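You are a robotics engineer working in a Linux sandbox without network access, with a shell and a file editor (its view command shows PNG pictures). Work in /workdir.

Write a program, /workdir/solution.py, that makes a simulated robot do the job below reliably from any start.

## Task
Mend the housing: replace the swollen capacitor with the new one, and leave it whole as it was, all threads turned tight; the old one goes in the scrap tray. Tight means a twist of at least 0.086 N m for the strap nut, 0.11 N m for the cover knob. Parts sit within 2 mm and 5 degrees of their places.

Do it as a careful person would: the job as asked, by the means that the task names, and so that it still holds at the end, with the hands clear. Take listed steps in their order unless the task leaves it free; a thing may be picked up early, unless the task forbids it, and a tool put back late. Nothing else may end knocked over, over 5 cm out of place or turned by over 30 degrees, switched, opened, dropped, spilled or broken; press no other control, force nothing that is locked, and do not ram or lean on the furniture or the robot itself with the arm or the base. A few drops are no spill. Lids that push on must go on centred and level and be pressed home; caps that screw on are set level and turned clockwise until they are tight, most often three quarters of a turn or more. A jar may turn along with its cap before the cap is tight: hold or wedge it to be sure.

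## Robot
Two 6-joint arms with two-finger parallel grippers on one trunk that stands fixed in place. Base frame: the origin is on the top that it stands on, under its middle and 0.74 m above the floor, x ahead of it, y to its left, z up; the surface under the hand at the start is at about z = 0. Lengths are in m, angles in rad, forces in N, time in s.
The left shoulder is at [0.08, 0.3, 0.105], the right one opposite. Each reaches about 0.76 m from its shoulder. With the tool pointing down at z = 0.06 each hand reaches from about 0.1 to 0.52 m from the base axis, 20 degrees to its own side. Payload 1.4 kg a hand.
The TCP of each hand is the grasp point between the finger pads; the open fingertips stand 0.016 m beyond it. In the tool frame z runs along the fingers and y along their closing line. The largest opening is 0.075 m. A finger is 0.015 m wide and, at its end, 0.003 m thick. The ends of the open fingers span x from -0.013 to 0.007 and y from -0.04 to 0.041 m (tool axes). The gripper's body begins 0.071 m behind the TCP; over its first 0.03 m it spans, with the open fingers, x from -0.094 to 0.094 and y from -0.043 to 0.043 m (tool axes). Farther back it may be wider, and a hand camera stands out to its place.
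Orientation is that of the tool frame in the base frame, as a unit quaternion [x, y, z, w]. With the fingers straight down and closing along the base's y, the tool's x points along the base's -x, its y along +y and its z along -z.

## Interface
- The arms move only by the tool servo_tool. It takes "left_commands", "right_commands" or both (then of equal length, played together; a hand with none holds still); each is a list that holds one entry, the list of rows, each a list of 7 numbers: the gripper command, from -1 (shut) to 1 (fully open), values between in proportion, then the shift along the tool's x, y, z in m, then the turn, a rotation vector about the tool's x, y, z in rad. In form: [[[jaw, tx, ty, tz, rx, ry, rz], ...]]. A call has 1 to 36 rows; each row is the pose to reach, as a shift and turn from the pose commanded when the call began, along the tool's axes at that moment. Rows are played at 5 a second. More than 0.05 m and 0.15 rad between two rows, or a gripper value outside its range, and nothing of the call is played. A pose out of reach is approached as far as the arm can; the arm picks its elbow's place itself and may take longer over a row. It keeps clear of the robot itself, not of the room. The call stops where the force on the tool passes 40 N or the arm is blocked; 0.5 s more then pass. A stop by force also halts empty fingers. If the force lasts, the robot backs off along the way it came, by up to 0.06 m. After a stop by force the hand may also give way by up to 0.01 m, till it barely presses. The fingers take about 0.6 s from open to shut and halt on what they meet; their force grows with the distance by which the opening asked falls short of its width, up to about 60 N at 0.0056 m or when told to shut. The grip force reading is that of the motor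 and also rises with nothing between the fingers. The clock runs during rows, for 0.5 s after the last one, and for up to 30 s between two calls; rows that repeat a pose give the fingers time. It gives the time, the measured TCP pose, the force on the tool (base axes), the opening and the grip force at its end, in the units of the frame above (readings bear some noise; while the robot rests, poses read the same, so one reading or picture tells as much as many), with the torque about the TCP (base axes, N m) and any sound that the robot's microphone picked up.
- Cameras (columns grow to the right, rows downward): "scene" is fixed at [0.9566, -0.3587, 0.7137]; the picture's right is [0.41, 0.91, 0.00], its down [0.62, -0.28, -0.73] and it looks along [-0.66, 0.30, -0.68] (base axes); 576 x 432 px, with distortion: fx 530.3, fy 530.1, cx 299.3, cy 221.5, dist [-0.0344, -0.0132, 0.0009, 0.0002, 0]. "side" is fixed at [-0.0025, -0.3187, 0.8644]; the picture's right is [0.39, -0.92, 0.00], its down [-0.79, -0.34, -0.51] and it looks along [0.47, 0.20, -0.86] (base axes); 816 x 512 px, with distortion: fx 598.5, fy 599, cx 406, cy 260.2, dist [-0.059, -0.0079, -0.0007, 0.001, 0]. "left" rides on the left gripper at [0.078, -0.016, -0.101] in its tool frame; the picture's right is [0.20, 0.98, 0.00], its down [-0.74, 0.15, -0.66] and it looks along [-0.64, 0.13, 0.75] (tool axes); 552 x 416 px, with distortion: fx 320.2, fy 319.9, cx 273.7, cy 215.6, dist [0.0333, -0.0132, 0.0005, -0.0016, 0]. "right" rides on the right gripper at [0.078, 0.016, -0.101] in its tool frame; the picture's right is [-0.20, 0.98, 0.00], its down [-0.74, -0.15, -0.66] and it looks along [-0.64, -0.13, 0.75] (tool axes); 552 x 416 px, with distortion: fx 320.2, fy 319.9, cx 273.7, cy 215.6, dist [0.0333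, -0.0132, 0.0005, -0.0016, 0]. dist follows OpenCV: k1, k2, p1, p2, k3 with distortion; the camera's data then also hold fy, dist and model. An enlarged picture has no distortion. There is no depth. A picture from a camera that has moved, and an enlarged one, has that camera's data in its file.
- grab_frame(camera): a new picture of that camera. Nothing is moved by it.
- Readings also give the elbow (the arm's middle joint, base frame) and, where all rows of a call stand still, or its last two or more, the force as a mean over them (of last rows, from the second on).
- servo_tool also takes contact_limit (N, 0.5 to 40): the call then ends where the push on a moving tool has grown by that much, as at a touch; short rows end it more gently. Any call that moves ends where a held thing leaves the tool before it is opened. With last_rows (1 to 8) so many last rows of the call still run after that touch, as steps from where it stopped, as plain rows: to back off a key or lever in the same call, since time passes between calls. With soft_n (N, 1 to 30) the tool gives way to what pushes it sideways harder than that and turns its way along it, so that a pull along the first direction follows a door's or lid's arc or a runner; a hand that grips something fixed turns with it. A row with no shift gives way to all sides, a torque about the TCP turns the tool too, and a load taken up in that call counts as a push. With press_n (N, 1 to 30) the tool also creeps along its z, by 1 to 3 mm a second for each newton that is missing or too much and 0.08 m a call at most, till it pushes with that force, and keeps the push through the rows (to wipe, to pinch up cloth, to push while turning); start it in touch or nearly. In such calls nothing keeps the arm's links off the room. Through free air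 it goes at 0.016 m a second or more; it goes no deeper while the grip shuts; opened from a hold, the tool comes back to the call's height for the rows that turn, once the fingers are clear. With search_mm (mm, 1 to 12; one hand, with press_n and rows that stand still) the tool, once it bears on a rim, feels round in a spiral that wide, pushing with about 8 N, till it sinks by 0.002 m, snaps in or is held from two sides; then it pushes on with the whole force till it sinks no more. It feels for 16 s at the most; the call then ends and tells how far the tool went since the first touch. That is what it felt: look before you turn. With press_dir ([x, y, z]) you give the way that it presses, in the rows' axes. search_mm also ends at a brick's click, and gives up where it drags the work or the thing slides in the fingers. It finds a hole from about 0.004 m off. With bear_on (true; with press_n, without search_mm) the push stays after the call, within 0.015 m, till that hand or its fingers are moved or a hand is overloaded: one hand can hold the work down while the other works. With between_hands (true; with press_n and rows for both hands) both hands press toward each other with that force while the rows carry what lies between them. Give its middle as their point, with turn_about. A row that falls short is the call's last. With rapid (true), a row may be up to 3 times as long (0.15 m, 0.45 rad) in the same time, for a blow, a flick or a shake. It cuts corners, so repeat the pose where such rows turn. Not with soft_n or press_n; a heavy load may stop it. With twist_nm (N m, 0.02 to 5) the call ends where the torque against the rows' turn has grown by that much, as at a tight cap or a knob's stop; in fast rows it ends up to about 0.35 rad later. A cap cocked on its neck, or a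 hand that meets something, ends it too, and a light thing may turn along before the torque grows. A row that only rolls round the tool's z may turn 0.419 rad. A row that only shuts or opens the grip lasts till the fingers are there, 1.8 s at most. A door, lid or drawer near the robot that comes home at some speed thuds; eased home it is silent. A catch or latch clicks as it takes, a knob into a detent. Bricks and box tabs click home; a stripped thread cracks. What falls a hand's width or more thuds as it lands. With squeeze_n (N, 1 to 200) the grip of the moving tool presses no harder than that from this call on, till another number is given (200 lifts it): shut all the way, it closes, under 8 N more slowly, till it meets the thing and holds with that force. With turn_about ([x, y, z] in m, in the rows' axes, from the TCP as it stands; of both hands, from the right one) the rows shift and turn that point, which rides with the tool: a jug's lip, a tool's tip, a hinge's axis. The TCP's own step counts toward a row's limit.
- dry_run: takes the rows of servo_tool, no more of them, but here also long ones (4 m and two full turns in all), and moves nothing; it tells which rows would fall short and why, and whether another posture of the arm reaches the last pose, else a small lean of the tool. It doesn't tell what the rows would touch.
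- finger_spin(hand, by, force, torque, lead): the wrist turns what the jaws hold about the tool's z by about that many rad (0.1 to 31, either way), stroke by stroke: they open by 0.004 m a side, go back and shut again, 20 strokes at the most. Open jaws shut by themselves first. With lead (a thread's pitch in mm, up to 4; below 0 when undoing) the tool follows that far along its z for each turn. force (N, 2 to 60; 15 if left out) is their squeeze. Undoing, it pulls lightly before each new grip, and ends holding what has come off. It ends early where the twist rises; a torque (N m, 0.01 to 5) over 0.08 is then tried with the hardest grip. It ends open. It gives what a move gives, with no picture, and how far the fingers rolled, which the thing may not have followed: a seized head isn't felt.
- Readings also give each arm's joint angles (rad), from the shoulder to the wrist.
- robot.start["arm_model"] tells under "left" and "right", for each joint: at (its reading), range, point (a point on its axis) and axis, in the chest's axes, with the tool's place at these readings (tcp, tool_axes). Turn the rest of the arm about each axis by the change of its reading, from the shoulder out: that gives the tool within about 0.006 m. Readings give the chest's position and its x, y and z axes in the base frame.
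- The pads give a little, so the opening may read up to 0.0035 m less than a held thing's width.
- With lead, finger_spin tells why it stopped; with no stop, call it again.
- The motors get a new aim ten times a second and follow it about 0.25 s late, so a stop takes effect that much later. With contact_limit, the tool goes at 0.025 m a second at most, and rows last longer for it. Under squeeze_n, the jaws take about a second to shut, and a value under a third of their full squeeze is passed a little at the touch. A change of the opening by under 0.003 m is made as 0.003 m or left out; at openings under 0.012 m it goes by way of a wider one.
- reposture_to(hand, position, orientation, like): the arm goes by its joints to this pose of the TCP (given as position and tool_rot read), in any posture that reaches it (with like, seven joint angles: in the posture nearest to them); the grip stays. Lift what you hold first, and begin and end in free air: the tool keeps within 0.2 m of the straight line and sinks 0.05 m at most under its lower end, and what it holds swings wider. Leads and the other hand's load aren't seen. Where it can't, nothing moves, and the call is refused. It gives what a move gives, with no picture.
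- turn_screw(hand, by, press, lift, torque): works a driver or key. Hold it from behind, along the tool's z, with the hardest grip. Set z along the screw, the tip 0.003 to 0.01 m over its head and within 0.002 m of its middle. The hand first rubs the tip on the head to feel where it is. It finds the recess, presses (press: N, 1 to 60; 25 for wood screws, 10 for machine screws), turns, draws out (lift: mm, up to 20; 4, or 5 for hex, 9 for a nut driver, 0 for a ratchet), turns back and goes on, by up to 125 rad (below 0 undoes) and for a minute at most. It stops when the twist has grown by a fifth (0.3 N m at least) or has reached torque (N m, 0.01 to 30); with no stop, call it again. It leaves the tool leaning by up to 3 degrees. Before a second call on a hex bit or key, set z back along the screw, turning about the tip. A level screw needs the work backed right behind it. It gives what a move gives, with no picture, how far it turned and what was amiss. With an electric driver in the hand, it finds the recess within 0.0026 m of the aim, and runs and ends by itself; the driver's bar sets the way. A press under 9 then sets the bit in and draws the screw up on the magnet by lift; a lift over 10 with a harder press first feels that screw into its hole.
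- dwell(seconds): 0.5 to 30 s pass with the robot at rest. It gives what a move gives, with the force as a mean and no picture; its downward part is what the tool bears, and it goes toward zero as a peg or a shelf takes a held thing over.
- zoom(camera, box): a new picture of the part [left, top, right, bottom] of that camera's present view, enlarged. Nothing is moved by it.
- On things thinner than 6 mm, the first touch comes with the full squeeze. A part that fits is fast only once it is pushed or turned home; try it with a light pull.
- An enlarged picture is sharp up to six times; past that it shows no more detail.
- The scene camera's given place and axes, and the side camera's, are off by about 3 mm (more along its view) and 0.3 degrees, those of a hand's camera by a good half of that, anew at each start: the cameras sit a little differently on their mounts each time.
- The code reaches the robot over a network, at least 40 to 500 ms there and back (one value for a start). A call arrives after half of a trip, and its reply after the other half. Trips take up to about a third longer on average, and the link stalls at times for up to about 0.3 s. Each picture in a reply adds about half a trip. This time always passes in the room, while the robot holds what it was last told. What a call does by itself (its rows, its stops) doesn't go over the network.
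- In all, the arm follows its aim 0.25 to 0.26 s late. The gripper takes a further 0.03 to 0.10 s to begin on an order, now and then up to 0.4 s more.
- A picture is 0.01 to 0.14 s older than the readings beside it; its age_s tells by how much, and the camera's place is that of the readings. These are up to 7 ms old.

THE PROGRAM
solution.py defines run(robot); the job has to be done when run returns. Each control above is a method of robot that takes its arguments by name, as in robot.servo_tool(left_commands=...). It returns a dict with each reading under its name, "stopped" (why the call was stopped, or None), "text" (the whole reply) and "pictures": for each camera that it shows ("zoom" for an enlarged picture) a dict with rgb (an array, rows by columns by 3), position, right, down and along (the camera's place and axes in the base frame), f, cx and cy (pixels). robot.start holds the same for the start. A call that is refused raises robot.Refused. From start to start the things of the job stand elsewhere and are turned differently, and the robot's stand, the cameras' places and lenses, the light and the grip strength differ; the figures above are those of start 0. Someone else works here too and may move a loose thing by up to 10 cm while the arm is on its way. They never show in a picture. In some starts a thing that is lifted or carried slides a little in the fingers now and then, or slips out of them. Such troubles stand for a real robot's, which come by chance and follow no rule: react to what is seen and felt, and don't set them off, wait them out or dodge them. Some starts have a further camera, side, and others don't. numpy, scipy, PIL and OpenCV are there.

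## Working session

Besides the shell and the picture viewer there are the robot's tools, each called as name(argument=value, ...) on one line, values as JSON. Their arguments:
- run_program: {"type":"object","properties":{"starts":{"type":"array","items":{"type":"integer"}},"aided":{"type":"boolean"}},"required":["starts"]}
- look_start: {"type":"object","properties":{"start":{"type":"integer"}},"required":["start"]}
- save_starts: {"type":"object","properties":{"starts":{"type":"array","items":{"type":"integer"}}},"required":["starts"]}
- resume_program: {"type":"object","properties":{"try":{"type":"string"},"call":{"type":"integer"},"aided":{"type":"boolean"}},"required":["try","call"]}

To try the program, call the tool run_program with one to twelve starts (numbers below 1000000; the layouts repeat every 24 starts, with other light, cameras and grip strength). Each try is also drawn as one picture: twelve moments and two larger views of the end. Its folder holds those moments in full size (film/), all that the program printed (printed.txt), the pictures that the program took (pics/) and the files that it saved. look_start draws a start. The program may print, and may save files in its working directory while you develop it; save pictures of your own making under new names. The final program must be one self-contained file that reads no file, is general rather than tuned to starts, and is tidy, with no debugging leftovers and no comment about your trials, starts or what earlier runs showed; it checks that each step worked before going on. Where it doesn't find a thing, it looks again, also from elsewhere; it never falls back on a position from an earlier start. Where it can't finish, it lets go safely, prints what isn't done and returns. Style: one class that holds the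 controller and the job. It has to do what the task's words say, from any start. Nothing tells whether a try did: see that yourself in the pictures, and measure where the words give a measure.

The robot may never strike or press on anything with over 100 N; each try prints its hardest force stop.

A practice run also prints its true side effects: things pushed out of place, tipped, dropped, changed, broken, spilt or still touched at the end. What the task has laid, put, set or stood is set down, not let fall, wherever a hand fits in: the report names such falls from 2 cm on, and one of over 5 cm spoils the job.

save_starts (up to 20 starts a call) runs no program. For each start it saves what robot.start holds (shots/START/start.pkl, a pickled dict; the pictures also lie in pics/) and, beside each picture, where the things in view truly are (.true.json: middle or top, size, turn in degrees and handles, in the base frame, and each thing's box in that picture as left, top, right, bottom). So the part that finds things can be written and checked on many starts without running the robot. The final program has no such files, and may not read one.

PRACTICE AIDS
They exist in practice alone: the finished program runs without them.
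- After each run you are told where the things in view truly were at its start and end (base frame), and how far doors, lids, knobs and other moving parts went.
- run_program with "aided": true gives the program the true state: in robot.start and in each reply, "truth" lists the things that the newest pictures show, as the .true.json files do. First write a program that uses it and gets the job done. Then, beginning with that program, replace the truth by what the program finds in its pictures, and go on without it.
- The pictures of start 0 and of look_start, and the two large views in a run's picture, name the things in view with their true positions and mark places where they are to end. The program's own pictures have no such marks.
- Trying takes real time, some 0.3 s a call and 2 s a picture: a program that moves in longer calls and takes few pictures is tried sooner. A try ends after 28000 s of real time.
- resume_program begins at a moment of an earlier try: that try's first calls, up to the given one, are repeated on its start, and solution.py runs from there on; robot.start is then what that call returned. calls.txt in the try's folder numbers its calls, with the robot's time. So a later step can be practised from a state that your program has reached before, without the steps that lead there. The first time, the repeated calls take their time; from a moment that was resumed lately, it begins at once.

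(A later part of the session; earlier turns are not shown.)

```bash
cd /workdir; cat src/d_parts.py; cat tmp/so2.py
```

```text
# ------------------------------------------------------------------ the things of the job

# Each thing's frame lies under its middle as it stands upright. The housing's x runs along the strap.
STUDS = np.array([[-31.25, -31.25, 0], [31.25, -31.25, 0]]) * MM
SOCKET = STUDS.mean(0)
SWITCH = brick(-26.3, 28.2, 23.4, 19.4, 15, 32.2, 35.3 * DEG)
TERMINAL = brick(27.3, 28.3, 30.4, 14, 15, 27.4, -35.3 * DEG)
PLATE, STRAP_GRIP = brick(0, 0, 76, 14, 0, 2.4), brick(0, 0, 23.8, 11.7, 2.4, 13.5)
PLUG, CAN = brick(0, 0, 24, 10, 0, 7), brick(0, 0, 38, 20, 7, 37)
PLANK, RAILS = brick(0, 0, 120, 120, 0, 11), [brick(0, y, 38, 5, 11, 20) for y in (8, -8)]
CUP = [brick(*level(turn)[:2] * 61, 3.5, 17, 0, 58, turn) for turn in np.arange(24) * np.pi / 12]  # the cover's wall
SUNKEN = 0.012  # how deep in the table a thing may seem to lie, through the errors of the readings
SHEET = pose((0, -0.0965, 0.002), rot(EX * 60 * DEG))


def foot_outline(eye):
    return np.vstack([ring(EZ * 0.3 * MM, 70 * MM, eye, 150, 1, "near"),
                      ring(EZ * 10.6 * MM, 66.05 * MM, eye, 150, 1, "brow", 4.37 * MM)])


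def cover_outline(eye):
    boss = np.vstack([barrel(14.05 * MM, 0.06, 71.75 * MM, eye, 48), ring(EZ * 71.75 * MM, 4.85 * MM, eye, 24, 1)])
    boss = np.vstack([boss[boss[:, 2] > 0.0602], ring(EZ * 60 * MM, 14 * MM, eye, 40, 1, "near")])
    shell = unhidden(barrel(62.2 * MM, 0, 60.13 * MM, eye, 150, 7 * MM, 2.5 * MM), eye, [(0, 0, 0.014, 0.06, 0.072)])
    hole_shows = eye[2] < -0.01 and np.linalg.norm(eye[:2]) * 0.058 / (0.058 - eye[2]) < 0.052
    return np.vstack([shell, unhidden(boss, eye, [(0, 0, 0.0605, 0, 0.0555)]), ring(EZ * 58 * MM, 4.85 * MM, eye, 24 * hole_shows, 1)])


def closed_outline(eye):
    foot = unhidden(foot_outline(eye), eye, [(0, 0, 0.0605, 0, 0.0715), (0, 0, 0.0632, 0, 0.024)])
    dome = np.vstack([ring(EZ * 69.13 * MM, 55.19 * MM, eye, 150, 1, "brow", 7 * MM),
                      ring(EZ * 26.9 * MM, 64.9 * MM, eye, 150, 1, "near"), ring(EZ * 76 * MM, 14 * MM, eye, 40, 1, "near")])
    return np.vstack([foot, unhidden(dome, eye, [(0, 0, 0.0605, 0.016, 0.0715), (0, 0, 0.016, 0.082, 0.108)])])


def rim_outline(eye):
    return np.vstack([unhidden(foot_outline(eye), eye, [(0, 0, 0.0665, 0.02, 0.025)]),
                      ring(EZ * 23.4 * MM, 66 * MM, eye, 150, 1, "brow", MM),
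                      ring(EZ * 23.35 * MM, 63 * MM, eye, 120, -1, "near"),
                      ring(EZ * 14.9 * MM, 62 * MM, eye, 120, -1, "far")])


def open_outline(inside):
    """The open housing with these parts in it."""
    post = [(0, 0, 0.0048, 0.015, 0.0975)]
    pillars = [(x, y, 0.0054, 0.015, 0.055) for x, y, _ in STUDS]
    nuts = [(x, y, 0.0098, 0.057, 0.075) for k, (x, y, _) in enumerate(STUDS) if f"nut {k + 1}" in inside]
    loose = [brick(0, -31.25, 43, 25, 16, 56)] if any("capacitor" in name for name in inside) else []
    if "strap" in inside:
        loose += [brick(0, -31.25, 77, 15, 54.5, 58.5), brick(0, -31.25, 25.5, 13.5, 57, 70)]

    def shape(eye):
        blocks = np.vstack([block(*SWITCH, eye, 1, MM), block(*TERMINAL, eye, 0, 0.7 * MM, True),
                            ring(SWITCH[0][:3, 3] + 12.6 * MM * EZ, 3.8 * MM, eye, 16, -1, "far"),
                            oblong(SOCKET + 23.8 * MM * EZ, 0.038, 0.022, MM), oblong(SOCKET + 23.8 * MM * EZ, 0.025, 0.011, MM)])
        stem = np.vstack([flanks(CENTRE, 3.9 * MM, 0.025, 0.082, eye, 0, 2 * MM), flanks(CENTRE, 4.1 * MM, 0.087, 0.094, eye, 0, MM),
                          ring(EZ * 0.097, 3.1 * MM, eye, 16)])
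        legs = np.vstack([part for stud in STUDS for part in (flanks(stud, 4.8 * MM, 0.025, 0.054, eye, 0, 2 * MM),
                          flanks(stud, 2.5 * MM, 0.059, 0.065, eye, 0, MM), ring(stud + 67.9 * MM * EZ, 1.5 * MM, eye, 12))])
        parts = [unhidden(rim_outline(eye), eye, post + pillars + nuts, loose + [grown(SWITCH, MM), grown(TERMINAL, MM)]),
                 unhidden(blocks[blocks[:, 2] > 0.017], eye, post + pillars + nuts, loose),
                 unhidden(stem, eye, pillars + nuts, loose), unhidden(legs, eye, post + nuts, loose)]
        if "strap" in inside:
            parts.append(unhidden(block(pose(SOCKET + 55.3 * MM * EZ) @ STRAP_GRIP[0], STRAP_GRIP[1], eye, 0, MM), eye, post + nuts))
        return np.vstack(parts)
    return shape


def knob_outline(eye):
    bore = ring(CENTRE, 4.2 * MM, eye, 28 if eye[2] < -0.02 else 0)
    return np.vstack([barrel(12.2 * MM, 0, 17.7 * MM, eye, 48, 3.9 * MM), bore])


def nut_outline(eye):
    return np.vstack([barrel(8.55 * MM, 0, 11.85 * MM, eye, 40), ring(EZ * (11.85 * MM if eye[2] > 6 * MM else 0), 2.9 * MM, eye, 16)])


def strap_outline(eye):
    """The plate mirrors what is round it, so where it lies on the ground only those of its sides show well that are turned away."""
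    sides, below = oblong(2.4 * MM * EZ, 0.076, 0.0135, 4 * MM, 2 * MM), eye[2] < -0.02
    plate = [sides[below | (((eye - sides[:, :3]) * sides[:, 6:9]).sum(1) < 0)]] + [ring((x, 0, 2.4 * MM), 2.95 * MM, eye, 24) for x in STUDS[:, 0]]
    grip = unhidden(block(*STRAP_GRIP, eye, 0, 1.2 * MM, spacing=MM), eye, boxes=[grown(PLATE, 0.4 * MM)] * int(below))
    return np.vstack([unhidden(np.vstack(plate), eye, boxes=[grown(STRAP_GRIP, 0.4 * MM)] * int(not below)), grip])


def capacitor_outline(eye):
    plug = block(*PLUG, eye, 0, MM, spacing=MM)
    return np.vstack([unhidden(block(*CAN, eye, 0, 1.3 * MM), eye, boxes=[brick(0, 0, 25, 11, -0.5, 6.5)]),
                      unhidden(plug[plug[:, 2] < 6 * MM], eye, boxes=[grown(CAN, 0.4 * MM)])])


def tray_outline(eye):
    return np.vstack([block(*brick(0, 0, 130, 110, 0, 30), eye, 1, MM, spacing=3 * MM), oblong(0.03 * EZ, 0.124, 0.104, 8 * MM, 8 * MM)])


def board_outline(eye):
    return np.vstack([block(*PLANK, eye, 1, 0.7 * MM, spacing=3 * MM)] + [block(*rail, eye, 0, 0.5 * MM) for rail in RAILS])


def leaflet_marks():
    """Points on the leaflet's face, weighted by how dark its drawings make them."""
    x, y = np.meshgrid(np.linspace(-195, 195, 16), np.linspace(12, 285, 11))
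    drawings = [(-152, 75, 37, 1), (50, 70, 44, 1), (151, 67, 45, 1), (-51, 38, 42, 0.5), (-152, 186, 40, 0.7),
                (-51, 186, 38, 0.5), (50, 186, 38, 0.4), (151, 186, 38, 0.35)]
    dark = sum(depth * np.clip((radius - np.hypot(x - a, y - b)) / 14 + 0.5, 0, 1) for a, b, radius, depth in drawings)
    weights = (dark - cv2.GaussianBlur(dark, (0, 0), 1.6, borderType=cv2.BORDER_REFLECT)).ravel()
    return carry(SHEET, np.c_[x.ravel(), y.ravel(), 0 * weights] * MM), weights / weights.clip(0).sum()


def kind(outline, solids, colour=None, radii=(0, 0), period=0.0, **handling):
    """What a thing looks like: radii bound its patch of colour, period is the turn after which it looks the same (0: any)."""
    points = np.vstack([skin(solid, max(4 * MM, solid[1].max() / 7)) for solid in solids])
    return SimpleNamespace(outline=outline, solids=solids, colour=colour, radii=np.array(radii) * MM, period=period, skin=points,
                           middle=(points.min(0) + points.max(0)) / 2, size=np.ptp(points, axis=0), **handling)


def part(outline, solids, colour, radii, period, hold, waist, width, opening, squeeze, leans, entry, rest=0.0, pitch=0.0, twist=0.0):
    """A part of the housing, in mm: the heights at which it is held for fitting and when it lies tumbled, its width there, the height
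    over its seat at which it first meets the housing, and that at which its thread begins. At the torque twist it counts as tight."""
    shape = kind(outline, solids, colour, radii, period, hold=hold * MM, waist=waist * MM * EZ, width=width * MM, opening=opening * MM,
                 squeeze=squeeze, leans=leans, entry=entry * MM, rest=rest * MM, pitch=pitch * MM, twist=twist)
    shape.tilts = (0, 0.15, 0.3, 0.45) if shape.size[2] < 0.02 else (0,)  # those from which it settles upright
    return shape


HOUSING = kind(closed_outline, [drum(0, 0, 70, 0, 15), drum(0, 0, 4.2, 15, 97), SWITCH, TERMINAL, brick(0, -31.25, 38, 22, 15, 24)]
               + [drum(x, y, *rest) for x, y, _ in STUDS / MM for rest in ((4.8, 15, 55.3), (2.5, 55.3, 68))]
               + [brick(*level(turn)[:2] * 65, 5, 34, 15, 24, turn) for turn in np.arange(12) * np.pi / 6], "brown", (42, 95))
TRAY = kind(tray_outline, [brick(0, 0, 130, 110, 0, 4)] + [brick(x, 0, 3.5, 110, 0, 30) for x in (63.5, -63.5)]
            + [brick(0, y, 130, 3.5, 0, 30) for y in (53.5, -53.5)], "red", (36, 100), np.pi)
BOARD = kind(board_outline, [PLANK, *RAILS], "board", (36, 100), np.pi)
LEAFLET = kind(None, [(SHEET @ pose((0, 0.152, -0.005)), np.array([0.44, 0.325, 0.03])), brick(0, 45, 300, 120, 0, 150)])
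COVER = part(cover_outline, [drum(0, 0, 62.2, 0, 56), drum(0, 0, 58, 56, 60), drum(0, 0, 14, 60, 72)], "brown", (36, 90), 0,
             68.4, 68.4, 28, 50, 45, (0.3, 0.38, 0.46, 0.54), 81)
KNOB = part(knob_outline, [drum(0, 0, 12.5, 0, 18)], "brass", (7, 21), 0, 8.5, 8.7, 24, 34, 20, (0.22, 0.3, 0.12, 0.4), 9, 7.5, 1.25, 0.25)
NUT = part(nut_outline, [drum(0, 0, 8.7, 0, 12)], "brass", (5, 15), 0, 9.4, 7.7, 17, 24, 20, (0.22, 0.3, 0.12, 0.4), 10.3, 5.1, 0.8, 0.2)
STRAP = part(strap_outline, [PLATE, STRAP_GRIP], "red", (5, 19), np.pi, 8.7, 13.7, 23.5, 32, 25, (0.1, 0.2, 0.3, 0.0, 0.4), 12.6)
CAPACITOR = part(capacitor_outline, [PLUG, CAN], "blue", (9, 30), np.pi, 31, 24.7, 37.5, 42.5, 40, (0.1, 0.2, 0.3, 0.0, 0.4), 5.8)
SWOLLEN = SimpleNamespace(**{**vars(CAPACITOR), "colour": "soot"})

# The parts in the order in which they come off, with their seats in the housing.
PARTS = {"knob": (KNOB, 88 * MM * EZ), "cover": (COVER, 16 * MM * EZ), "nut 1": (NUT, STUDS[0] + 57.6 * MM * EZ),
         "nut 2": (NUT, STUDS[1] + 57.6 * MM * EZ), "strap": (STRAP, SOCKET + 55.3 * MM * EZ),
         "old capacitor": (SWOLLEN, SOCKET + 18 * MM * EZ), "new capacitor": (CAPACITOR, SOCKET + 18 * MM * EZ)}


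def new_thing(name, kind, holder="table", local=None, sure=True):
    """A thing of the job; local is its place in the frame of its holder: the table, the housing or the hand."""
    return SimpleNamespace(name=name, kind=kind, holder=holder, local=local, sure=sure, raised=0.0, turn=0.0, misses=0, doubts=0,
                           fallen=False, shunned=[])


def postures(kind):
    """The ways in which a part may lie, as rotations."""
    yaws = np.arange(0, 2 * np.pi, 15 * DEG)
    if kind.period:
        tilts = [rot(EX * tilt * DEG) for tilt in (70, 90, 110)]
        if kind is not STRAP:
            tilts += [rot(EY * tilt * DEG) for tilt in (40, 90)] + [rot(EX * np.pi / 2) @ rot(EZ * roll * DEG) for roll in (20, -20)]
        return [rot(EZ * yaw) @ tilt for tilt in tilts for yaw in yaws] + [rot(EZ * yaw) @ rot(EX * tilt) for tilt in (0, np.pi) for yaw in yaws[:12]]
    propped = [rot(EZ * yaw) @ rot(EX * tilt * DEG) for tilt in (14, 30, 48, 164) for yaw in yaws[::3]] * (kind is COVER)
    return [np.eye(3)] + [rot(EZ * yaw) @ rot(EX * np.pi / 2) for yaw in yaws] + [rot(EX * np.pi)] * (kind is not NUT) + propped


def bottom(kind, place):
    return carry(place, kind.skin)[:, 2].min()


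def resting(kind, turn, spot):
    """The place in which a thing, turned this way, rests with its middle over a spot."""
    return pose(spot - np.r_[(turn @ kind.middle)[:2], (kind.skin @ turn[2]).min()], turn)


def find_posture(view, kind, place):
    """The best fit of a part that lies in any way on the same ground, and along the same line of sight, as at this place."""
    pixel, ground, places = project(view, carry(place, kind.middle)), bottom(kind, place) * EZ, []
    for turn in postures(kind):
        middle = back_project(view, pixel, carry(resting(kind, turn, ground), kind.middle)[2])
        places.append(pose(middle - turn @ kind.middle, turn))
    spread, reaches = np.r_[0.01, 0.01, 0.006, 0.15, 0.15, 0.15], np.array([10, 6, 4, 2.5, 1.5] if kind is COVER else [3, 2, 1.5, 1, 0.7]) * MM
    erect, tumbled = ([place for place in places if (place[2, 2] > 0.99) == up] for up in (True, False))
    fits = [recognise(view, kind.outline, group, 0.3 * kind.size.max() + 0.004, spread, reaches, most, ground[2] + SUNKEN)
            for group, most in ((erect, 6), (tumbled, 32))]
    for fit, turn, depth in product(fits[:] if max(fit.support for fit in fits) < 0.9 else (), np.arange(4) * np.pi / 2, (-2, 2)):
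        start = shifted(fit.place, reaches[0] * view.pose[:3, :3] @ (level(turn) + depth * EZ))
        fits.append(fit_shape([view], kind.outline, start, spread, reaches, fit.place))
    if kind is CAPACITOR:
        fits += [fit_shape([view], kind.outline, overturned(kind, fit.place), spread, reaches) for fit in fits if shows_plug(view, fit.place)]

    def merit(fit):
        possible = fit.count > 25 and bottom(kind, fit.place) > -SUNKEN
        return possible * (fit.support + 0.04 * (fit.place[2, 2] > 0.98) - 0.25 * (kind is CAPACITOR and shows_plug(view, fit.place)))
    return max(fits, key=merit)


def shows_plug(view, place):
    """Whether the plain end of the new capacitor at this place is in view and not blue, as it is where the plug is at that end."""
    end = carry(place, lattice(CENTRE, 1, 0.5) * (0.008, 0.002, 0) + 0.037 * EZ)
    return unit(view.pose[:3, 3] - end.mean(0)) @ place[:3, 2] > 0.4 and sample(tint(view, "blue"), project(view, end)).mean() < 0.3


def find_overturned(view, kind, point):
    """The spot near a point at which a part's outline shows best, taking it to lie on its back."""
    turns = [rot(EZ * yaw) @ rot(EX * np.pi) for yaw in np.arange(0, kind.period, 12 * DEG)]
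    places = [resting(kind, turn, spot) for spot in lattice(point, 0.08, 0.04) for turn in turns]
    fit = recognise(view, kind.outline, places, 0.022, np.r_[0.01, 0.01, 1e-3, 0.01, 0.01, 0.15], np.array([4, 3, 2, 1.5]) * MM, 16)
    return fit.place[:3, 3] * (1, 1, 0)


def overturned(kind, place):
    """The place of a part that has been turned end over end about the middle of its body."""
    body = kind.solids[-1][0]
    return place @ body @ pose(CENTRE, rot(EX * np.pi)) @ inverse(body)


def shows_underside(view, kind, place):
    """Whether a standing nut or the knob is upside down: a nut's underside has rays round the hole, and the knob's has the bore."""
    top = carry(place, kind.middle) + kind.middle
    if kind is KNOB:
        spread, reaches = np.r_[[MM] * 3, [1e-3] * 3], np.array([1.5, 1, 0.7]) * MM
        return fit_shape([view], lambda eye: ring(CENTRE, 4.5 * MM, eye, 28), pose(top), spread, reaches).support > 0.6
    face = np.array([[radius * level(turn) for radius in np.linspace(4.4, 6.8, 4) * MM] for turn in np.arange(64) * np.pi / 32])
    shades = sample(view.image, project(view, face + top)).mean((1, 2))
    return np.linalg.norm(np.fft.rfft(shades)[5:20]) / 32 > 0.04


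def aligned(kind, place, like):
    """The same place of a symmetric thing, turned about its own axis so as to be most like another."""
    turn = heading(place[:3, :3].T @ like[:3, 0])
    return place @ upright(CENTRE, turn - wrap(turn, kind.period) if kind.period else turn)


def squared(kind, local):
    """A part's place in the tool frame once the pads have pushed it into line between them."""
    closing = local[1, :3]
    if kind is COVER and abs(local[1, 3]) > 0.04:
        return local
    if kind.period or abs(closing[2]) > 0.7:
        index = np.abs(closing).argmax() if kind.period else 2
        axis = np.eye(3)[index] * np.sign(closing[index])
    else:
        axis = closing if kind is COVER else unit(closing * (1, 1, 0))
    turn = rot(np.cross(local[:3, :3] @ axis, EY)) @ local[:3, :3]
    centre = kind.middle if abs(closing[2]) > 0.7 else kind.hold * EZ
    return pose(carry(local, centre) * (1, 0, 1) - turn @ centre, turn)


def screened(shape, place, solids):
    """The shape of a thing at this place, less what these solids hide."""
    cylinders = [(*at[:2, 3], size[0], at[2, 3] - size[1] / 2, at[2, 3] + size[1] / 2) for at, size in solids if len(size) == 2]
    boxes = [grown(solid, MM) for solid in solids if len(solid[1]) == 3]
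    return lambda eye: placed(inverse(place), unhidden(placed(place, shape(eye)), carry(place, eye), cylinders, boxes))


def masked(view, solids):
    """A copy of the view that is blind to these solids."""
    view = SimpleNamespace(**{**vars(view), "blind": view.blind.copy()})
    for solid in solids:
        points = skin(solid, solid[1].max() / 2)
        points = points[carry(inverse(view.pose), points)[:, 2] > 0.02]
        if len(points):
            paint(view, view.blind, points)
    return view


def find_patches(views, kind, centre=(0.15, 0), reach=0.7, solids=()):
    """Places on the table or on these solids where a patch of the thing's colour and size shows, the likeliest first, with their scores."""
    points = grounded(lattice(centre, reach, kind.radii[0] / 2), solids)
    scores = sum(blob_scores(view, kind.colour, points + kind.middle[2] * EZ, *kind.radii) for view in views)
    return [(points[index], scores[index]) for index in peaks(points, scores, kind.radii[1], 0.15, 4)]


def find_flat(views, kind, *region):
    """The place of a large thing that stands flat on the table, or None."""
    best = 0.95, None
    for point, score in find_patches(views, kind, *region):
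        fits = []
        for view in views:
            centre = point
            for reach in (0.036, 0.014):
                places = [upright(centre, yaw) for yaw in np.arange(0, kind.period or 0.1, 10 * DEG)]
                fits.append(recognise(view, kind.outline, places, reach, np.r_[0.02, 0.02, 1e-4, 1e-3, 1e-3, 0.2], np.array([6, 4, 3, 2]) * MM))
                centre = fits[-1].place[:3, 3]
        fit = max(fits, key=lambda entry: entry.support * entry.count)
        best = max(best, (fit.support + 0.6 * score, flattened(fit.place)), key=lambda entry: entry[0])
    return best[1]


def within_edges(views, cells, marks):
    """Which cells of a square lattice lie within those sides of the table's rectangle that show in these views, round these marks."""
    side, points, slopes = int(len(cells) ** 0.5), [], []
    for view in views:
        pixels = project(view, cells)
        top = sample(view.image, pixels).reshape(side, side, 3)
        along_x, along_y = (cv2.Sobel(top, cv2.CV_32F, dx, 1 - dx) * 125 for dx in (0, 1))
        wood = cv2.dilate(sample(tint(view, "wood"), pixels).reshape(side, side), np.ones((5, 5)))
        edges = (cv2.Canny(along_y.astype(np.int16), along_x.astype(np.int16), 55, 80, L2gradient=True) * wood).ravel() > 127
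        edges &= in_sight(view, pixels, 8)
        points.append(cells[edges])
        slopes.append(np.stack([along_x, along_y], -1).reshape(-1, 3, 2)[edges])
    points, slopes = np.vstack(points), np.vstack(slopes)

    def longest(turn):
        out = level(turn)
        across = np.linalg.norm(slopes @ out[:2], axis=1) > 0.96 * np.linalg.norm(slopes, axis=(1, 2))
        steps = np.arange((marks @ out).max() + 0.03, 1.1, 0.003)
        lengths = np.convolve(np.histogram(points[across] @ out, steps)[0], (1, 1, 1), "same") * 0.005 / np.abs(out).max()
        return lengths.max(), out, steps[lengths.argmax()] + 0.005

    rectangles = ([longest(turn + count * np.pi / 2) for count in range(4)] for turn in np.arange(0, np.pi / 2, 0.4 * DEG))
    sides = max(rectangles, key=lambda lines: sum(length ** 2 for length, _, _ in lines))
    return np.all([(cells @ out < limit) | (length < 0.25) for length, out, limit in sides], axis=0)


def find_leaflet(views, housing):
    """The place of the leaflet, whose face is turned toward the housing, or None."""
    marks, weights = leaflet_marks()
    points, yaws = lattice(housing, 0.54, 0.03), np.arange(0, 2 * np.pi, 9 * DEG)
    offsets = housing[:2] - points[:, :2]
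    ahead, aside = offsets @ np.array([np.sin(yaws), -np.cos(yaws)]), offsets @ np.array([np.cos(yaws), np.sin(yaws)])
    scores = sum(pattern_scores(view, marks, weights, points, yaws) for view in views) * ((ahead > 0.17) & (np.abs(aside) < 0.3))
    best = 0.32, None
    for index in peaks(points, scores.max(1), 0.05, 0.1, 8):
        point, yaw = points[index], yaws[scores[index].argmax()]
        for step in (0.008, 0.003):
            near, turns = lattice(point, 4 * step, step), yaw + np.arange(-4, 5) * 5 * step
            fine = sum(pattern_scores(view, marks, weights, near, turns) for view in views)
            point, yaw = near[fine.max(1).argmax()], turns[fine.max(0).argmax()]
        best = max(best, (fine.max(), upright(point, yaw)), key=lambda entry: entry[0])
    return best[1]
exec(open('/workdir/tmp/ck.py').read())
O=pickle.load(open('tmp/so.pkl','rb')); ims=[]; np.set_printoptions(precision=2,suppress=True)
for run,n,v,c in O:
    j=job(run,n); t=j.things['old capacitor']; w=j.without_decoys(v,t)
    P=find_patches([w],t.kind,c,0.14,j.obstacles(t)); print(run,v.n,[('*' if np.linalg.norm((p-c)[:2])<.025 else '')+'%.2f'%s for p,s in P])
    im=v.rgb.copy(); m=tint(w,'soot')>0; im[m]=im[m]*.5+[0,120,0]; im[w.blind>0]=im[w.blind>0]*.5+[40,0,60]; ims.append(label(im,run[-6:]+':'+str(v.n)))
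mont(ims[:20],5,scale=.52)
d=load('065_start194',False)
for n in (68,69,70):
    v=unpack(d.views[n]); T=[t for k,t in v.truth.items() if 'new cap' in k][0]; f=find_posture(v,CAPACITOR,pose(np.array(T['centre'])*(1,1,0))); print(n,f.support,f.count,f.place[2])
```

```bash
cd /workdir; cat src/f_plan.py; cat src/c_world.py
```

```text
    # -------------------------------------------------------------- planning moves

    def place(self, thing):
        frames = {"table": lambda: np.eye(4), "housing": self.housing, "hand": self.tool}
        return frames[thing.holder]() @ thing.local

    def middle(self, thing):
        return carry(self.place(thing), thing.kind.middle)

    def home(self, thing):
        return self.housing() @ thing.seat

    def solids(self, thing, place=None):
        place = self.place(thing) if place is None else place
        return [(place @ local, size) for local, size in thing.kind.solids]

    def foot(self, arm):
        x, y, _ = arm.points[0] / MM
        return [brick(x, y, 80, 200, 0, 12), drum(x, y, 68, 0, 160)]

    def links(self, arm):
        return [(pose(point), np.array([LINK])) for point in link_points(chain(arm, self.joints(arm))[1])]

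    def obstacles(self, ignored=None):
        """All that the working arm has to keep clear of; its own foot comes first."""
        idle = next(arm for arm in self.arms.values() if arm is not self.arm)
        hand = [(self.read_pose(idle) @ place, size) for place, size in (brick(-5, 0, 215, 140, -160, -35), brick(-20, 0, 85, 120, -35, 25))]
        mast = [(place, size + 0.015) for place, size in MAST]
        things = [thing for thing in self.things.values() if thing.holder != "hand" and thing is not ignored]
        return self.foot(self.arm) + self.foot(idle) + self.links(idle) + hand + mast + [solid for thing in things for solid in self.solids(thing)]

    def hand_points(self, opening):
        return self.arm.skin[:, :3] + self.arm.skin[:, 3:] * EY * opening / 2

    def room(self, q, points, solids):
        """At this posture, how far these points of the hand and the arm's links stay from the solids and from the table."""
        tool, joints, _ = self.true_chain(q)
        points = carry(tool, points)
        return np.array([min(clearance(points, solids), clearance(link_points(joints), solids[2:], LINK + 0.03) - LINK), points[:, 2].min()])

    def admitted(self, goal, margin):
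        """Whether the robot, which keeps the whole span of the fingers off its own foot, lets the hand come to this pose."""
        x, y, _ = self.arm.points[0] / MM
        return clearance(carry(goal, self.hand_points(WIDE)), [brick(x, y, 90, 210, 0, 60), drum(x, y, 68, 0, 160)]) > margin

    def access(self, goal, lift, opening, solids, margin, floor=2.5 * MM, elbow=0.0):
        """Whether the hand can come to goal in a straight line from this shift off it, with the elbow bent by at least this much."""
        points, need = self.hand_points(opening), (margin, floor)
        at_goal = carry(goal, points)
        q = self.joints_for(goal) if at_goal[:, 2].min() >= floor and clearance(at_goal, solids, margin) >= margin else None
        if q is None or q[2] < elbow or not self.admitted(goal, min(margin, 0.003) + 0.005):
            return False
        path = self.straight(shifted(goal, lift), 0.015, goal, q, 0.03)
        if path is None or any(np.abs(step - posture).max() < 0.2 for step in path for posture in self.barred):
            return False
        return all((self.room(step, points, solids) >= need).all() for step in [q] + path)

    def within_reach(self, goal):
        """The goal, drawn in by the few millimetres that bring it and the way to it within the arm's reach."""
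        options = (shifted(goal, -step * level(self.outward(goal[:3, 3]))) for step in np.arange(0, 0.011, 0.002))
        return next((option for option in options if self.straight(option, margin=0.02)), goal)

    def steepest(self, point, roll=0.0):
        """The most upright pose in which the hand comfortably reaches a point, or None."""
        out = self.outward(point)
        goals = (tool_down(point, out + roll, lean, out) for lean in np.arange(0, 1.5, 0.1))
        return next((goal for goal in goals if self.joints_for(goal, margin=0.06) is not None), None)

    def detours(self, q):
        """Postures that lie above this one or nearer to the arm's base."""
        tool = self.true_chain(q)[0]
        point, out = tool[:3, 3], self.outward(tool[:3, 3])
        roll, base, radius = np.clip(wrap(facing(tool) - out), -1.8, 1.8), self.arm.points[0] * (1, 1, 0), self.reach(point)
        places = [(radius, point[2] + 0.05, roll), (min(radius, 0.5), 0.16, roll), (min(radius, 0.45), 0.23, roll), (0.25, 0.2, roll),
                  (0.3, 0.3, roll), (0.28, 0.42, roll), (0.15, 0.17, roll), (0.15, 0.17, np.copysign(1.5, roll)), (0.14, 0.24, 0)]
        goals = [self.steepest(base + distance * level(out) + height * EZ, turn) for distance, height, turn in places]
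        goals += [shifted(tool, shift) for shift in (0.03 * EZ, 0.08 * EZ, 0.03 * EZ - 0.06 * level(out))]
        postures = [self.joints_for(goal) for goal in goals if goal is not None]
        return [posture for posture in postures if posture is not None]

    def route(self, goal, margin):
        """Joint readings along a way to this pose that keeps this margin from everything, or None."""
        start, end, solids, points = self.joints(), self.joints_for(goal, margin=0.01), self.obstacles(), self.hand_points(self.gap())
        if end is None:
            return None
        if self.held:
            points = np.vstack([points, carry(self.held.local, self.held.kind.skin)])
        ends = [(self.true_chain(q)[0][:3, 3], self.room(q, points, solids) - MM) for q in (start, end)]

        def free(q):
            tip = self.true_chain(q)[0][:3, 3]
            need = np.min([room + 0.25 * max(0, np.linalg.norm(tip - at) - 0.035) for at, room in ends] + [(margin, 0.025)], axis=0)
            return (self.room(q, points, solids) >= need).all()

        @cache
        def clear(a, b):
            return all(map(free, np.linspace(nodes[a], nodes[b], 3 * len(self.sweep(nodes[a], nodes[b])) + 1)[1:]))

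        nodes = np.array([start, end])
        if not clear(0, 1):
            nodes = np.array([start, end, *filter(free, self.detours(start) + self.detours(end))])
        lengths = np.linalg.norm((nodes[:, None] - nodes) * (1, 1, 1, 1, 1, 0.5), axis=2) + 0.05
        while (before := dijkstra(lengths, indices=0, return_predecessors=True)[1])[1] >= 0:
            legs = [(before[1], 1)]
            while legs[0][0]:
                legs.insert(0, (before[legs[0][0]], legs[0][0]))
            blocked = next((leg for leg in legs if not clear(*leg)), None)
            if blocked is None:
                return [q for a, b in legs for q in self.sweep(nodes[a], nodes[b]) + [nodes[b]]][:-1]
            lengths[blocked] = np.inf
        return None

    def travel(self, goal):
        if self.approach([goal]) is None:
            raise Mishap("there is no clear way for the arm")

    def approach(self, goals, off=None):
        """Go to the first of these poses to which there is a clear way, or to the shift off(pose) from it; gives that pose or None."""
        for margin, options in zip((0.016, 0.007), tee(islice(goals, 8))):
            for goal in options:
                path = self.route(shifted(goal, off(goal)) if off else goal, margin)
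                if path is not None:
                    self.play(path)
                    return goal
        return None

    def unscreened(self, goal, point, solids):
        """Whether the hand's camera, in this pose, has a clear view of a point past these solids."""
        return clearance(np.linspace(point, carry(goal, self.arm.mount[:3, 3]), 14)[2:], solids) > 0.012

    def vantages(self, point, distance, rolls=ROLLS):
        """Poses from which the hand's camera looks down on a point from beyond the fingertips, the best first."""
        out, solids, options = self.outward(point), self.obstacles(), []
        for roll in rolls:
            for lean in np.arange(0.0, 1.3, 0.12):
                goal = tool_down(point, out + roll, lean, out) @ pose((max(-0.005, 0.4 * distance - 0.06), 0, -distance))
                if self.access(goal, CENTRE, WIDE, solids, 0.02) and carry(goal, self.hand_points(WIDE))[:, 2].min() > 0.035:
                    steepness = unit((goal @ self.arm.mount)[:3, 3] - point)[2]
                    options.append((steepness - 0.06 * abs(roll) + 0.4 * self.unscreened(goal, point, solids), goal))
                    break
        return [goal for _, goal in sorted(options, key=lambda option: -option[0])]

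    def depth_within(self, region):
        """For each cell of the table, how far it lies inside a region of cells."""
        return cv2.distanceTransform(region.reshape(int(len(region) ** 0.5), -1).astype(np.uint8), cv2.DIST_L2, 5).ravel() * 0.005

    def workspace(self):
        """The cells of the table from which the hand can take things: in its reach, and not behind the mast."""
        base, span = self.arm.points[0] * (1, 1, 0), self.reach(self.cells)
        rays = self.cells - base
        nearest = base + (rays @ -base / (span ** 2 + 1e-9)).clip(0, 1)[:, None] * rays
        return (np.linalg.norm(nearest, axis=1) > 0.1) & (self.reach(self.cells * (1, -1, 1)) > 0.12) & (span > 0.1) & (span < 0.57)

    def spots(self, thing, near):
        """Bare places on the table where this thing can be left, first those that are handy and far from the edge."""
        room = inland = self.depth_within(self.bare)
        radius, span = np.linalg.norm(thing.kind.size[:2]) / 2 if thing.kind.period else thing.kind.size[0] / 2, self.reach(self.cells)
        usable = (room > radius + 0.012) & (span > 0.15) & (span < 0.5)
        points, room, span = self.cells[usable], room[usable], span[usable]
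        for solid in self.obstacles(thing) + [solid for name, (_, solids) in self.reserved.items() if name != thing.name for solid in solids]:
            room = np.min([room] + [distances(points + height * EZ, solid) for height in (0.002, 0.02, 0.07)], axis=0)
        room -= radius
        scores = 2 * room.clip(max=0.045) - np.linalg.norm(points - near * (1, 1, 0), axis=1) - 2 * (np.abs(span - 0.3) - 0.06).clip(0)
        scores += 1.5 * self.depth_within(self.workspace())[usable].clip(max=0.1) + 2 * inland[usable].clip(max=0.14)
        return points[peaks(points, np.where(room > 0.014, scores, -np.inf), 0.03, -np.inf, 40)] if len(points) else points

    def landings(self, thing, grip, up, spots, opening, margin=0.008):
        """Poses in which the hand can leave a thing that it holds at grip on these spots, with its own direction up pointing up."""
        solids, hand = self.obstacles(thing), raising(up) @ grip[:3, :3]
        keep_clear = [points for name, (points, _) in self.reserved.items() if name != thing.name and len(points)]
        for spot in spots:
            for roll in np.r_[ROLLS, 2.05, -2.05]:
                turn = rot(EZ * (self.outward(spot) + roll - facing(hand))) @ raising(up)
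                place = resting(thing.kind, turn, spot)
                if any(clearance(points, self.solids(thing, place)) < 0.012 for points in keep_clear):
                    break
                goal = place @ grip
                if self.access(goal, self.backing(goal), opening, solids, margin, 0):
                    yield goal

    def standings(self, thing, grip, spots, opening, margin=0.008):
        """Poses in which the hand can leave a thing so that it stands, leaning it as little as keeps the hand off the table."""
        for tilt in thing.kind.tilts:
            up = unit(EZ - np.tan(tilt) * unit(grip[:3, 2] * (1, 1, 0)))
            if -grip[:3, 2] @ up > np.cos(50 * DEG) and (carry(grip, self.hand_points(opening)) @ up).min() > (thing.kind.skin @ up).min():
                yield from self.landings(thing, grip, up, spots, opening, margin)

    def backing(self, goal):
        """The shift by which the hand draws back from a thing on the table."""
        return 0.042 * unit(EZ - 0.6 * goal[:3, 2])

    def holds(self, thing, place, leans=None):
        """Poses in which the hand holds an upright thing as it has to for fitting it."""
        point = carry(place, thing.kind.hold * EZ)
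        yaws = heading(place[:3, 1]) + np.array([0, np.pi]) if thing.kind.period else self.outward(point) + ROLLS
        return (tip_at(point, yaw, lean) for lean in leans or thing.kind.leans for yaw in yaws)

    def fits_seat(self, thing, goal, margin=0.2 * MM):
        """Whether the hand can bring the thing to its seat, or take it from there, in this pose."""
        kind = thing.kind
        return self.access(goal, (max(kind.entry + 0.008, HOVER) + kind.rest) * EZ, kind.opening, self.obstacles(thing), margin)

    def turning_range(self, thing):
        """The lean, and the first and last yaw, of the longest stroke round a thread that has room to spare at both its ends."""
        point = carry(self.home(thing), thing.kind.hold * EZ)
        yaws, best = self.outward(point) + np.linspace(-1.85, 1.85, 21), (0.5, None)
        for rank, lean in enumerate(thing.kind.leans):
            first = None
            for yaw in yaws:
                if self.fits_seat(thing, tip_at(point, yaw, lean), 3.5 * MM):
                    first = yaw if first is None else first
                    best = max(best, (yaw - first - 0.3 * rank, (lean, first, yaw)), key=lambda entry: entry[0])
                elif not self.fits_seat(thing, tip_at(point, yaw, lean)):
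                    first = None
            if best[0] > 3.4 - 0.3 * rank:
                break
        if best[1] is None:
            raise Unfinished(f"the hand has no room to turn the {thing.name}")
        return best[1]

    def pinches(self, thing):
        """The lines along which the fingers may close on a thing as it lies: point, direction and width."""
        place, kind = self.place(thing), thing.kind
        waist, middle, down = carry(place, kind.hold * EZ if place[2, 2] > 0.8 else kind.waist), self.middle(thing), -place[:3, 2]
        around = [level(self.outward(middle) + turn) for turn in np.arange(8) * np.pi / 4]
        if kind is STRAP and down[2] > 0.8:
            return [(carry(place, 0.002 * EZ), place[:3, 1], kind.size[1])]
        if kind.period:
            lines = zip((waist, waist, middle), place[:3, :3].T, (kind.width, kind.solids[-1][1][1], kind.size[2]))
            return [line for line in lines if abs(line[1][2]) < 0.5]
        if kind is COVER and down[2] > 0.8:
            return [(carry(place, 0.008 * EZ) + 0.061 * unit(axis - axis @ down * down), axis, 0.004) for axis in around]
        if abs(down[2]) > 0.8:
            return [(waist, axis, kind.width) for axis in around[:4]]
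        return [(waist, unit(np.cross(EZ, down)), kind.width), (middle, down, kind.size[2])][:1 if kind is COVER else 2]

    def rough_grips(self, thing):
        """Ways to pick up a thing as it lies: pose, width and opening, with those first that let the hand stand it up."""
        down, options = -self.place(thing)[:3, 2], []
        skews, leans = np.array([0, 8, -8, 16, -16, 23, -23, 30, -30]) * DEG, np.array([0, 10, 20, 28, 34, 40, 45, 49, 51, 53, 56, 58]) * DEG
        if down[2] > 0.8:
            skews, leans = skews[:1], np.r_[leans, -leans[4:7]]
        for (point, axis, width), side, skew, lean in product(self.pinches(thing), (1, -1), skews, leans):
            yaw = heading(axis) + side * np.pi / 2 + skew
            hand = rot(-level(yaw) * side * np.arcsin(axis[2]) / 2) @ tool_down(CENTRE, yaw, lean)[:3, :3]
            slant = np.arccos(np.clip(hand[:, 2] @ down, -1, 1))
            cost = abs(slant - 39 * DEG) if slant < 42 * DEG else 0.5 + 0.3 * lean + 0.3 * (level(yaw) @ down < -0.7)
            cost = {1: abs(slant - (170 if thing.kind is STRAP else 134) * DEG), -1: abs(lean - 0.2)}.get(int(down[2] / 0.8), cost) + 2 * abs(skew)
            for rise, short in product((0.003, 0.006, 0.009), (0.0, 0.007)):
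                goal = pose(point + rise * EZ - short * level(yaw) - 0.009 * hand[:, 2], hand)
                options.append((cost + 30 * rise + 80 * short, goal, width, min(WIDE, width + 0.016 + 0.025 * abs(skew))))
        return [option[1:] for option in sorted(options, key=lambda option: option[0])]


# ------------------------------------------------------------------ solids and the robot's own shape

# A solid is a pose and a size: a radius for a ball, radius and height for a cylinder, or the three sides of a box.

def drum(x, y, radius, low, high):
    return pose(np.array([x, y, (low + high) / 2]) * MM), np.array([radius, high - low]) * MM


def brick(x, y, length, width, low, high, yaw=0.0):
    return upright(np.array([x, y, (low + high) / 2]) * MM, yaw), np.array([length, width, high - low]) * MM


def grown(box, margin):
    return box[0], box[1] + 2 * margin


def distances(points, solid):
    place, size = solid
    local = (points - place[:3, 3]) @ place[:3, :3]
    if len(size) == 1:
        return np.linalg.norm(local, axis=1) - size[0]
    if len(size) == 2:
        beyond = np.c_[np.hypot(local[:, 0], local[:, 1]) - size[0], np.abs(local[:, 2]) - size[1] / 2]
    else:
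        beyond = np.abs(local) - size / 2
    return np.linalg.norm(beyond.clip(0), axis=1) + beyond.max(1).clip(max=0)


def skin(solid, spacing):
    """Points on the surface of a solid."""
    place, size = solid
    half = size / 2 if len(size) == 3 else np.r_[size[0], size[0], size[-1] / len(size)]
    grid = np.stack(np.meshgrid(*(np.linspace(-1, 1, int(2 * side / spacing) + 2) for side in half)), -1).reshape(-1, 3)
    grid = grid[np.abs(grid).max(1) == 1]
    if len(size) < 3:
        curved = grid[:, :4 - len(size)]
        curved[:] = unit(curved) * np.abs(curved).max(1, keepdims=True)
    return carry(place, grid * half)


def clearance(points, solids, horizon=0.03):
    """The least distance from these points to the solids, as far as it is under the horizon."""
    low, high = points.min(0) - horizon, points.max(0) + horizon
    least = horizon
    for place, size in solids:
        half = np.abs(place[:3, :3]) @ (size / 2 if len(size) == 3 else np.r_[size[0], size[0], size[-1] / len(size)])
        if (place[:3, 3] + half > low).all() and (place[:3, 3] - half < high).all():
            near = points[(np.abs(points - place[:3, 3]) < half + least).all(1)]
            least = min(least, distances(near, (place, size)).min(initial=least))
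    return least


def grounded(points, solids):
    """Points of the table, raised onto those solids over them that are low enough, or round and broad enough, to lie on."""
    heights = np.zeros(len(points))
    for solid in solids:
        top = solid[0][2, 3] + solid[1][-1] / 2
        if top < (0.08 if len(solid[1]) == 2 and solid[1][0] > 0.05 else 0.016):
            heights = np.maximum(heights, top * (distances(points + (top - MM) * EZ, solid) < 0))
    return points + heights[:, None] * EZ


MAST = [drum(0, 0, 47, 0, 90), (pose((-0.075, 0, 0.34), rot(-EY * 0.26)), np.array([0.032, 0.6]))]
LINK = 0.05  # radius of the arm's links
FINGER = [(15.9, -6, 2.5), (-15.5, -32, 8), (-38, -55, 17), (-49, -96, 22), (-66, -96, 22)]  # z, back edge and thickness in mm


def finger_solids(gap):
    """Convex pieces that cover the fingers and the slide behind them, in the tool frame."""
    pieces = [corners((-0.096, -0.06, -0.09), (-0.003, 0.06, -0.066))]
    for side in (1, -1):
        slabs = [np.array([[x * MM, side * (gap / 2 + depth * MM), z * MM] for x in (7, back) for depth in (0, thick)])
                 for z, back, thick in FINGER]
        pieces += [np.vstack(pair) for pair in zip(slabs, slabs[1:])]
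    return pieces


def hand_skin(mount):
    """Points on the hand in the tool frame, each with the way in which it moves as the fingers open."""
    depths, backs, thicknesses = np.array(FINGER[::-1]).T
    levels = np.r_[np.arange(15.9, -22, -3), np.arange(-26, -64, -6)]
    finger = np.vstack([skin(brick((7 + back) / 2, thick / 2, 7 - back, thick, z, z), (3.5 if z > -22 else 8) * MM)
                        for z, back, thick in zip(levels, np.interp(levels, depths, backs), np.interp(levels, depths, thicknesses))])
    finger = np.unique(finger, axis=0)
    stalk = np.linspace((0, 0, -0.1), mount[:3, 3] - 0.012 * mount[:3, 2], 8)
    body = np.vstack([skin(brick(-44, 0, 104, 86, -90, -62), 14 * MM), skin(drum(-44, 0, 32, -150, -90), 20 * MM),
                      skin((mount @ pose((0, 0, -0.012)), np.full(3, 0.026)), 10 * MM), stalk + 0.008 * EZ])
    return np.vstack([np.c_[finger, np.ones(len(finger))], np.c_[finger * (1, -1, 1), -np.ones(len(finger))],
                      np.c_[body, np.zeros(len(body))]])


def link_points(points):
    """Points along the arm, from above the shoulder to the wrist."""
    return np.vstack([np.linspace(points[1], points[2], 7)[2:], np.linspace(points[2], points[3], 7)[1:], points[4:]])


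def finger_outline(gap):
    def shape(eye):
        parts = []
        for side in (1, -1):
            def at(x, depth, z):
                return np.array([x * MM, side * (gap / 2 + depth * MM), z * MM])
            parts.append(edge(at(6, 3.3, 11), at(6, 7.7, -13), side * EY, 1))
            parts.append(edge(at(5, 0.3, 15.9), at(5, 1.7, 15.9), EZ, 1, 0.4 * MM))
            if side * eye[1] < gap / 2 - 6 * MM:
                parts.append(edge(at(-7.9, 0, 12), at(-27.1, 0.5, -10), -side * EY, 1))
                parts.append(edge(at(4, 0, 14.6), at(-2.5, 0, 14.6), -side * EY, 1))
        return np.vstack(parts)
    return shape
```

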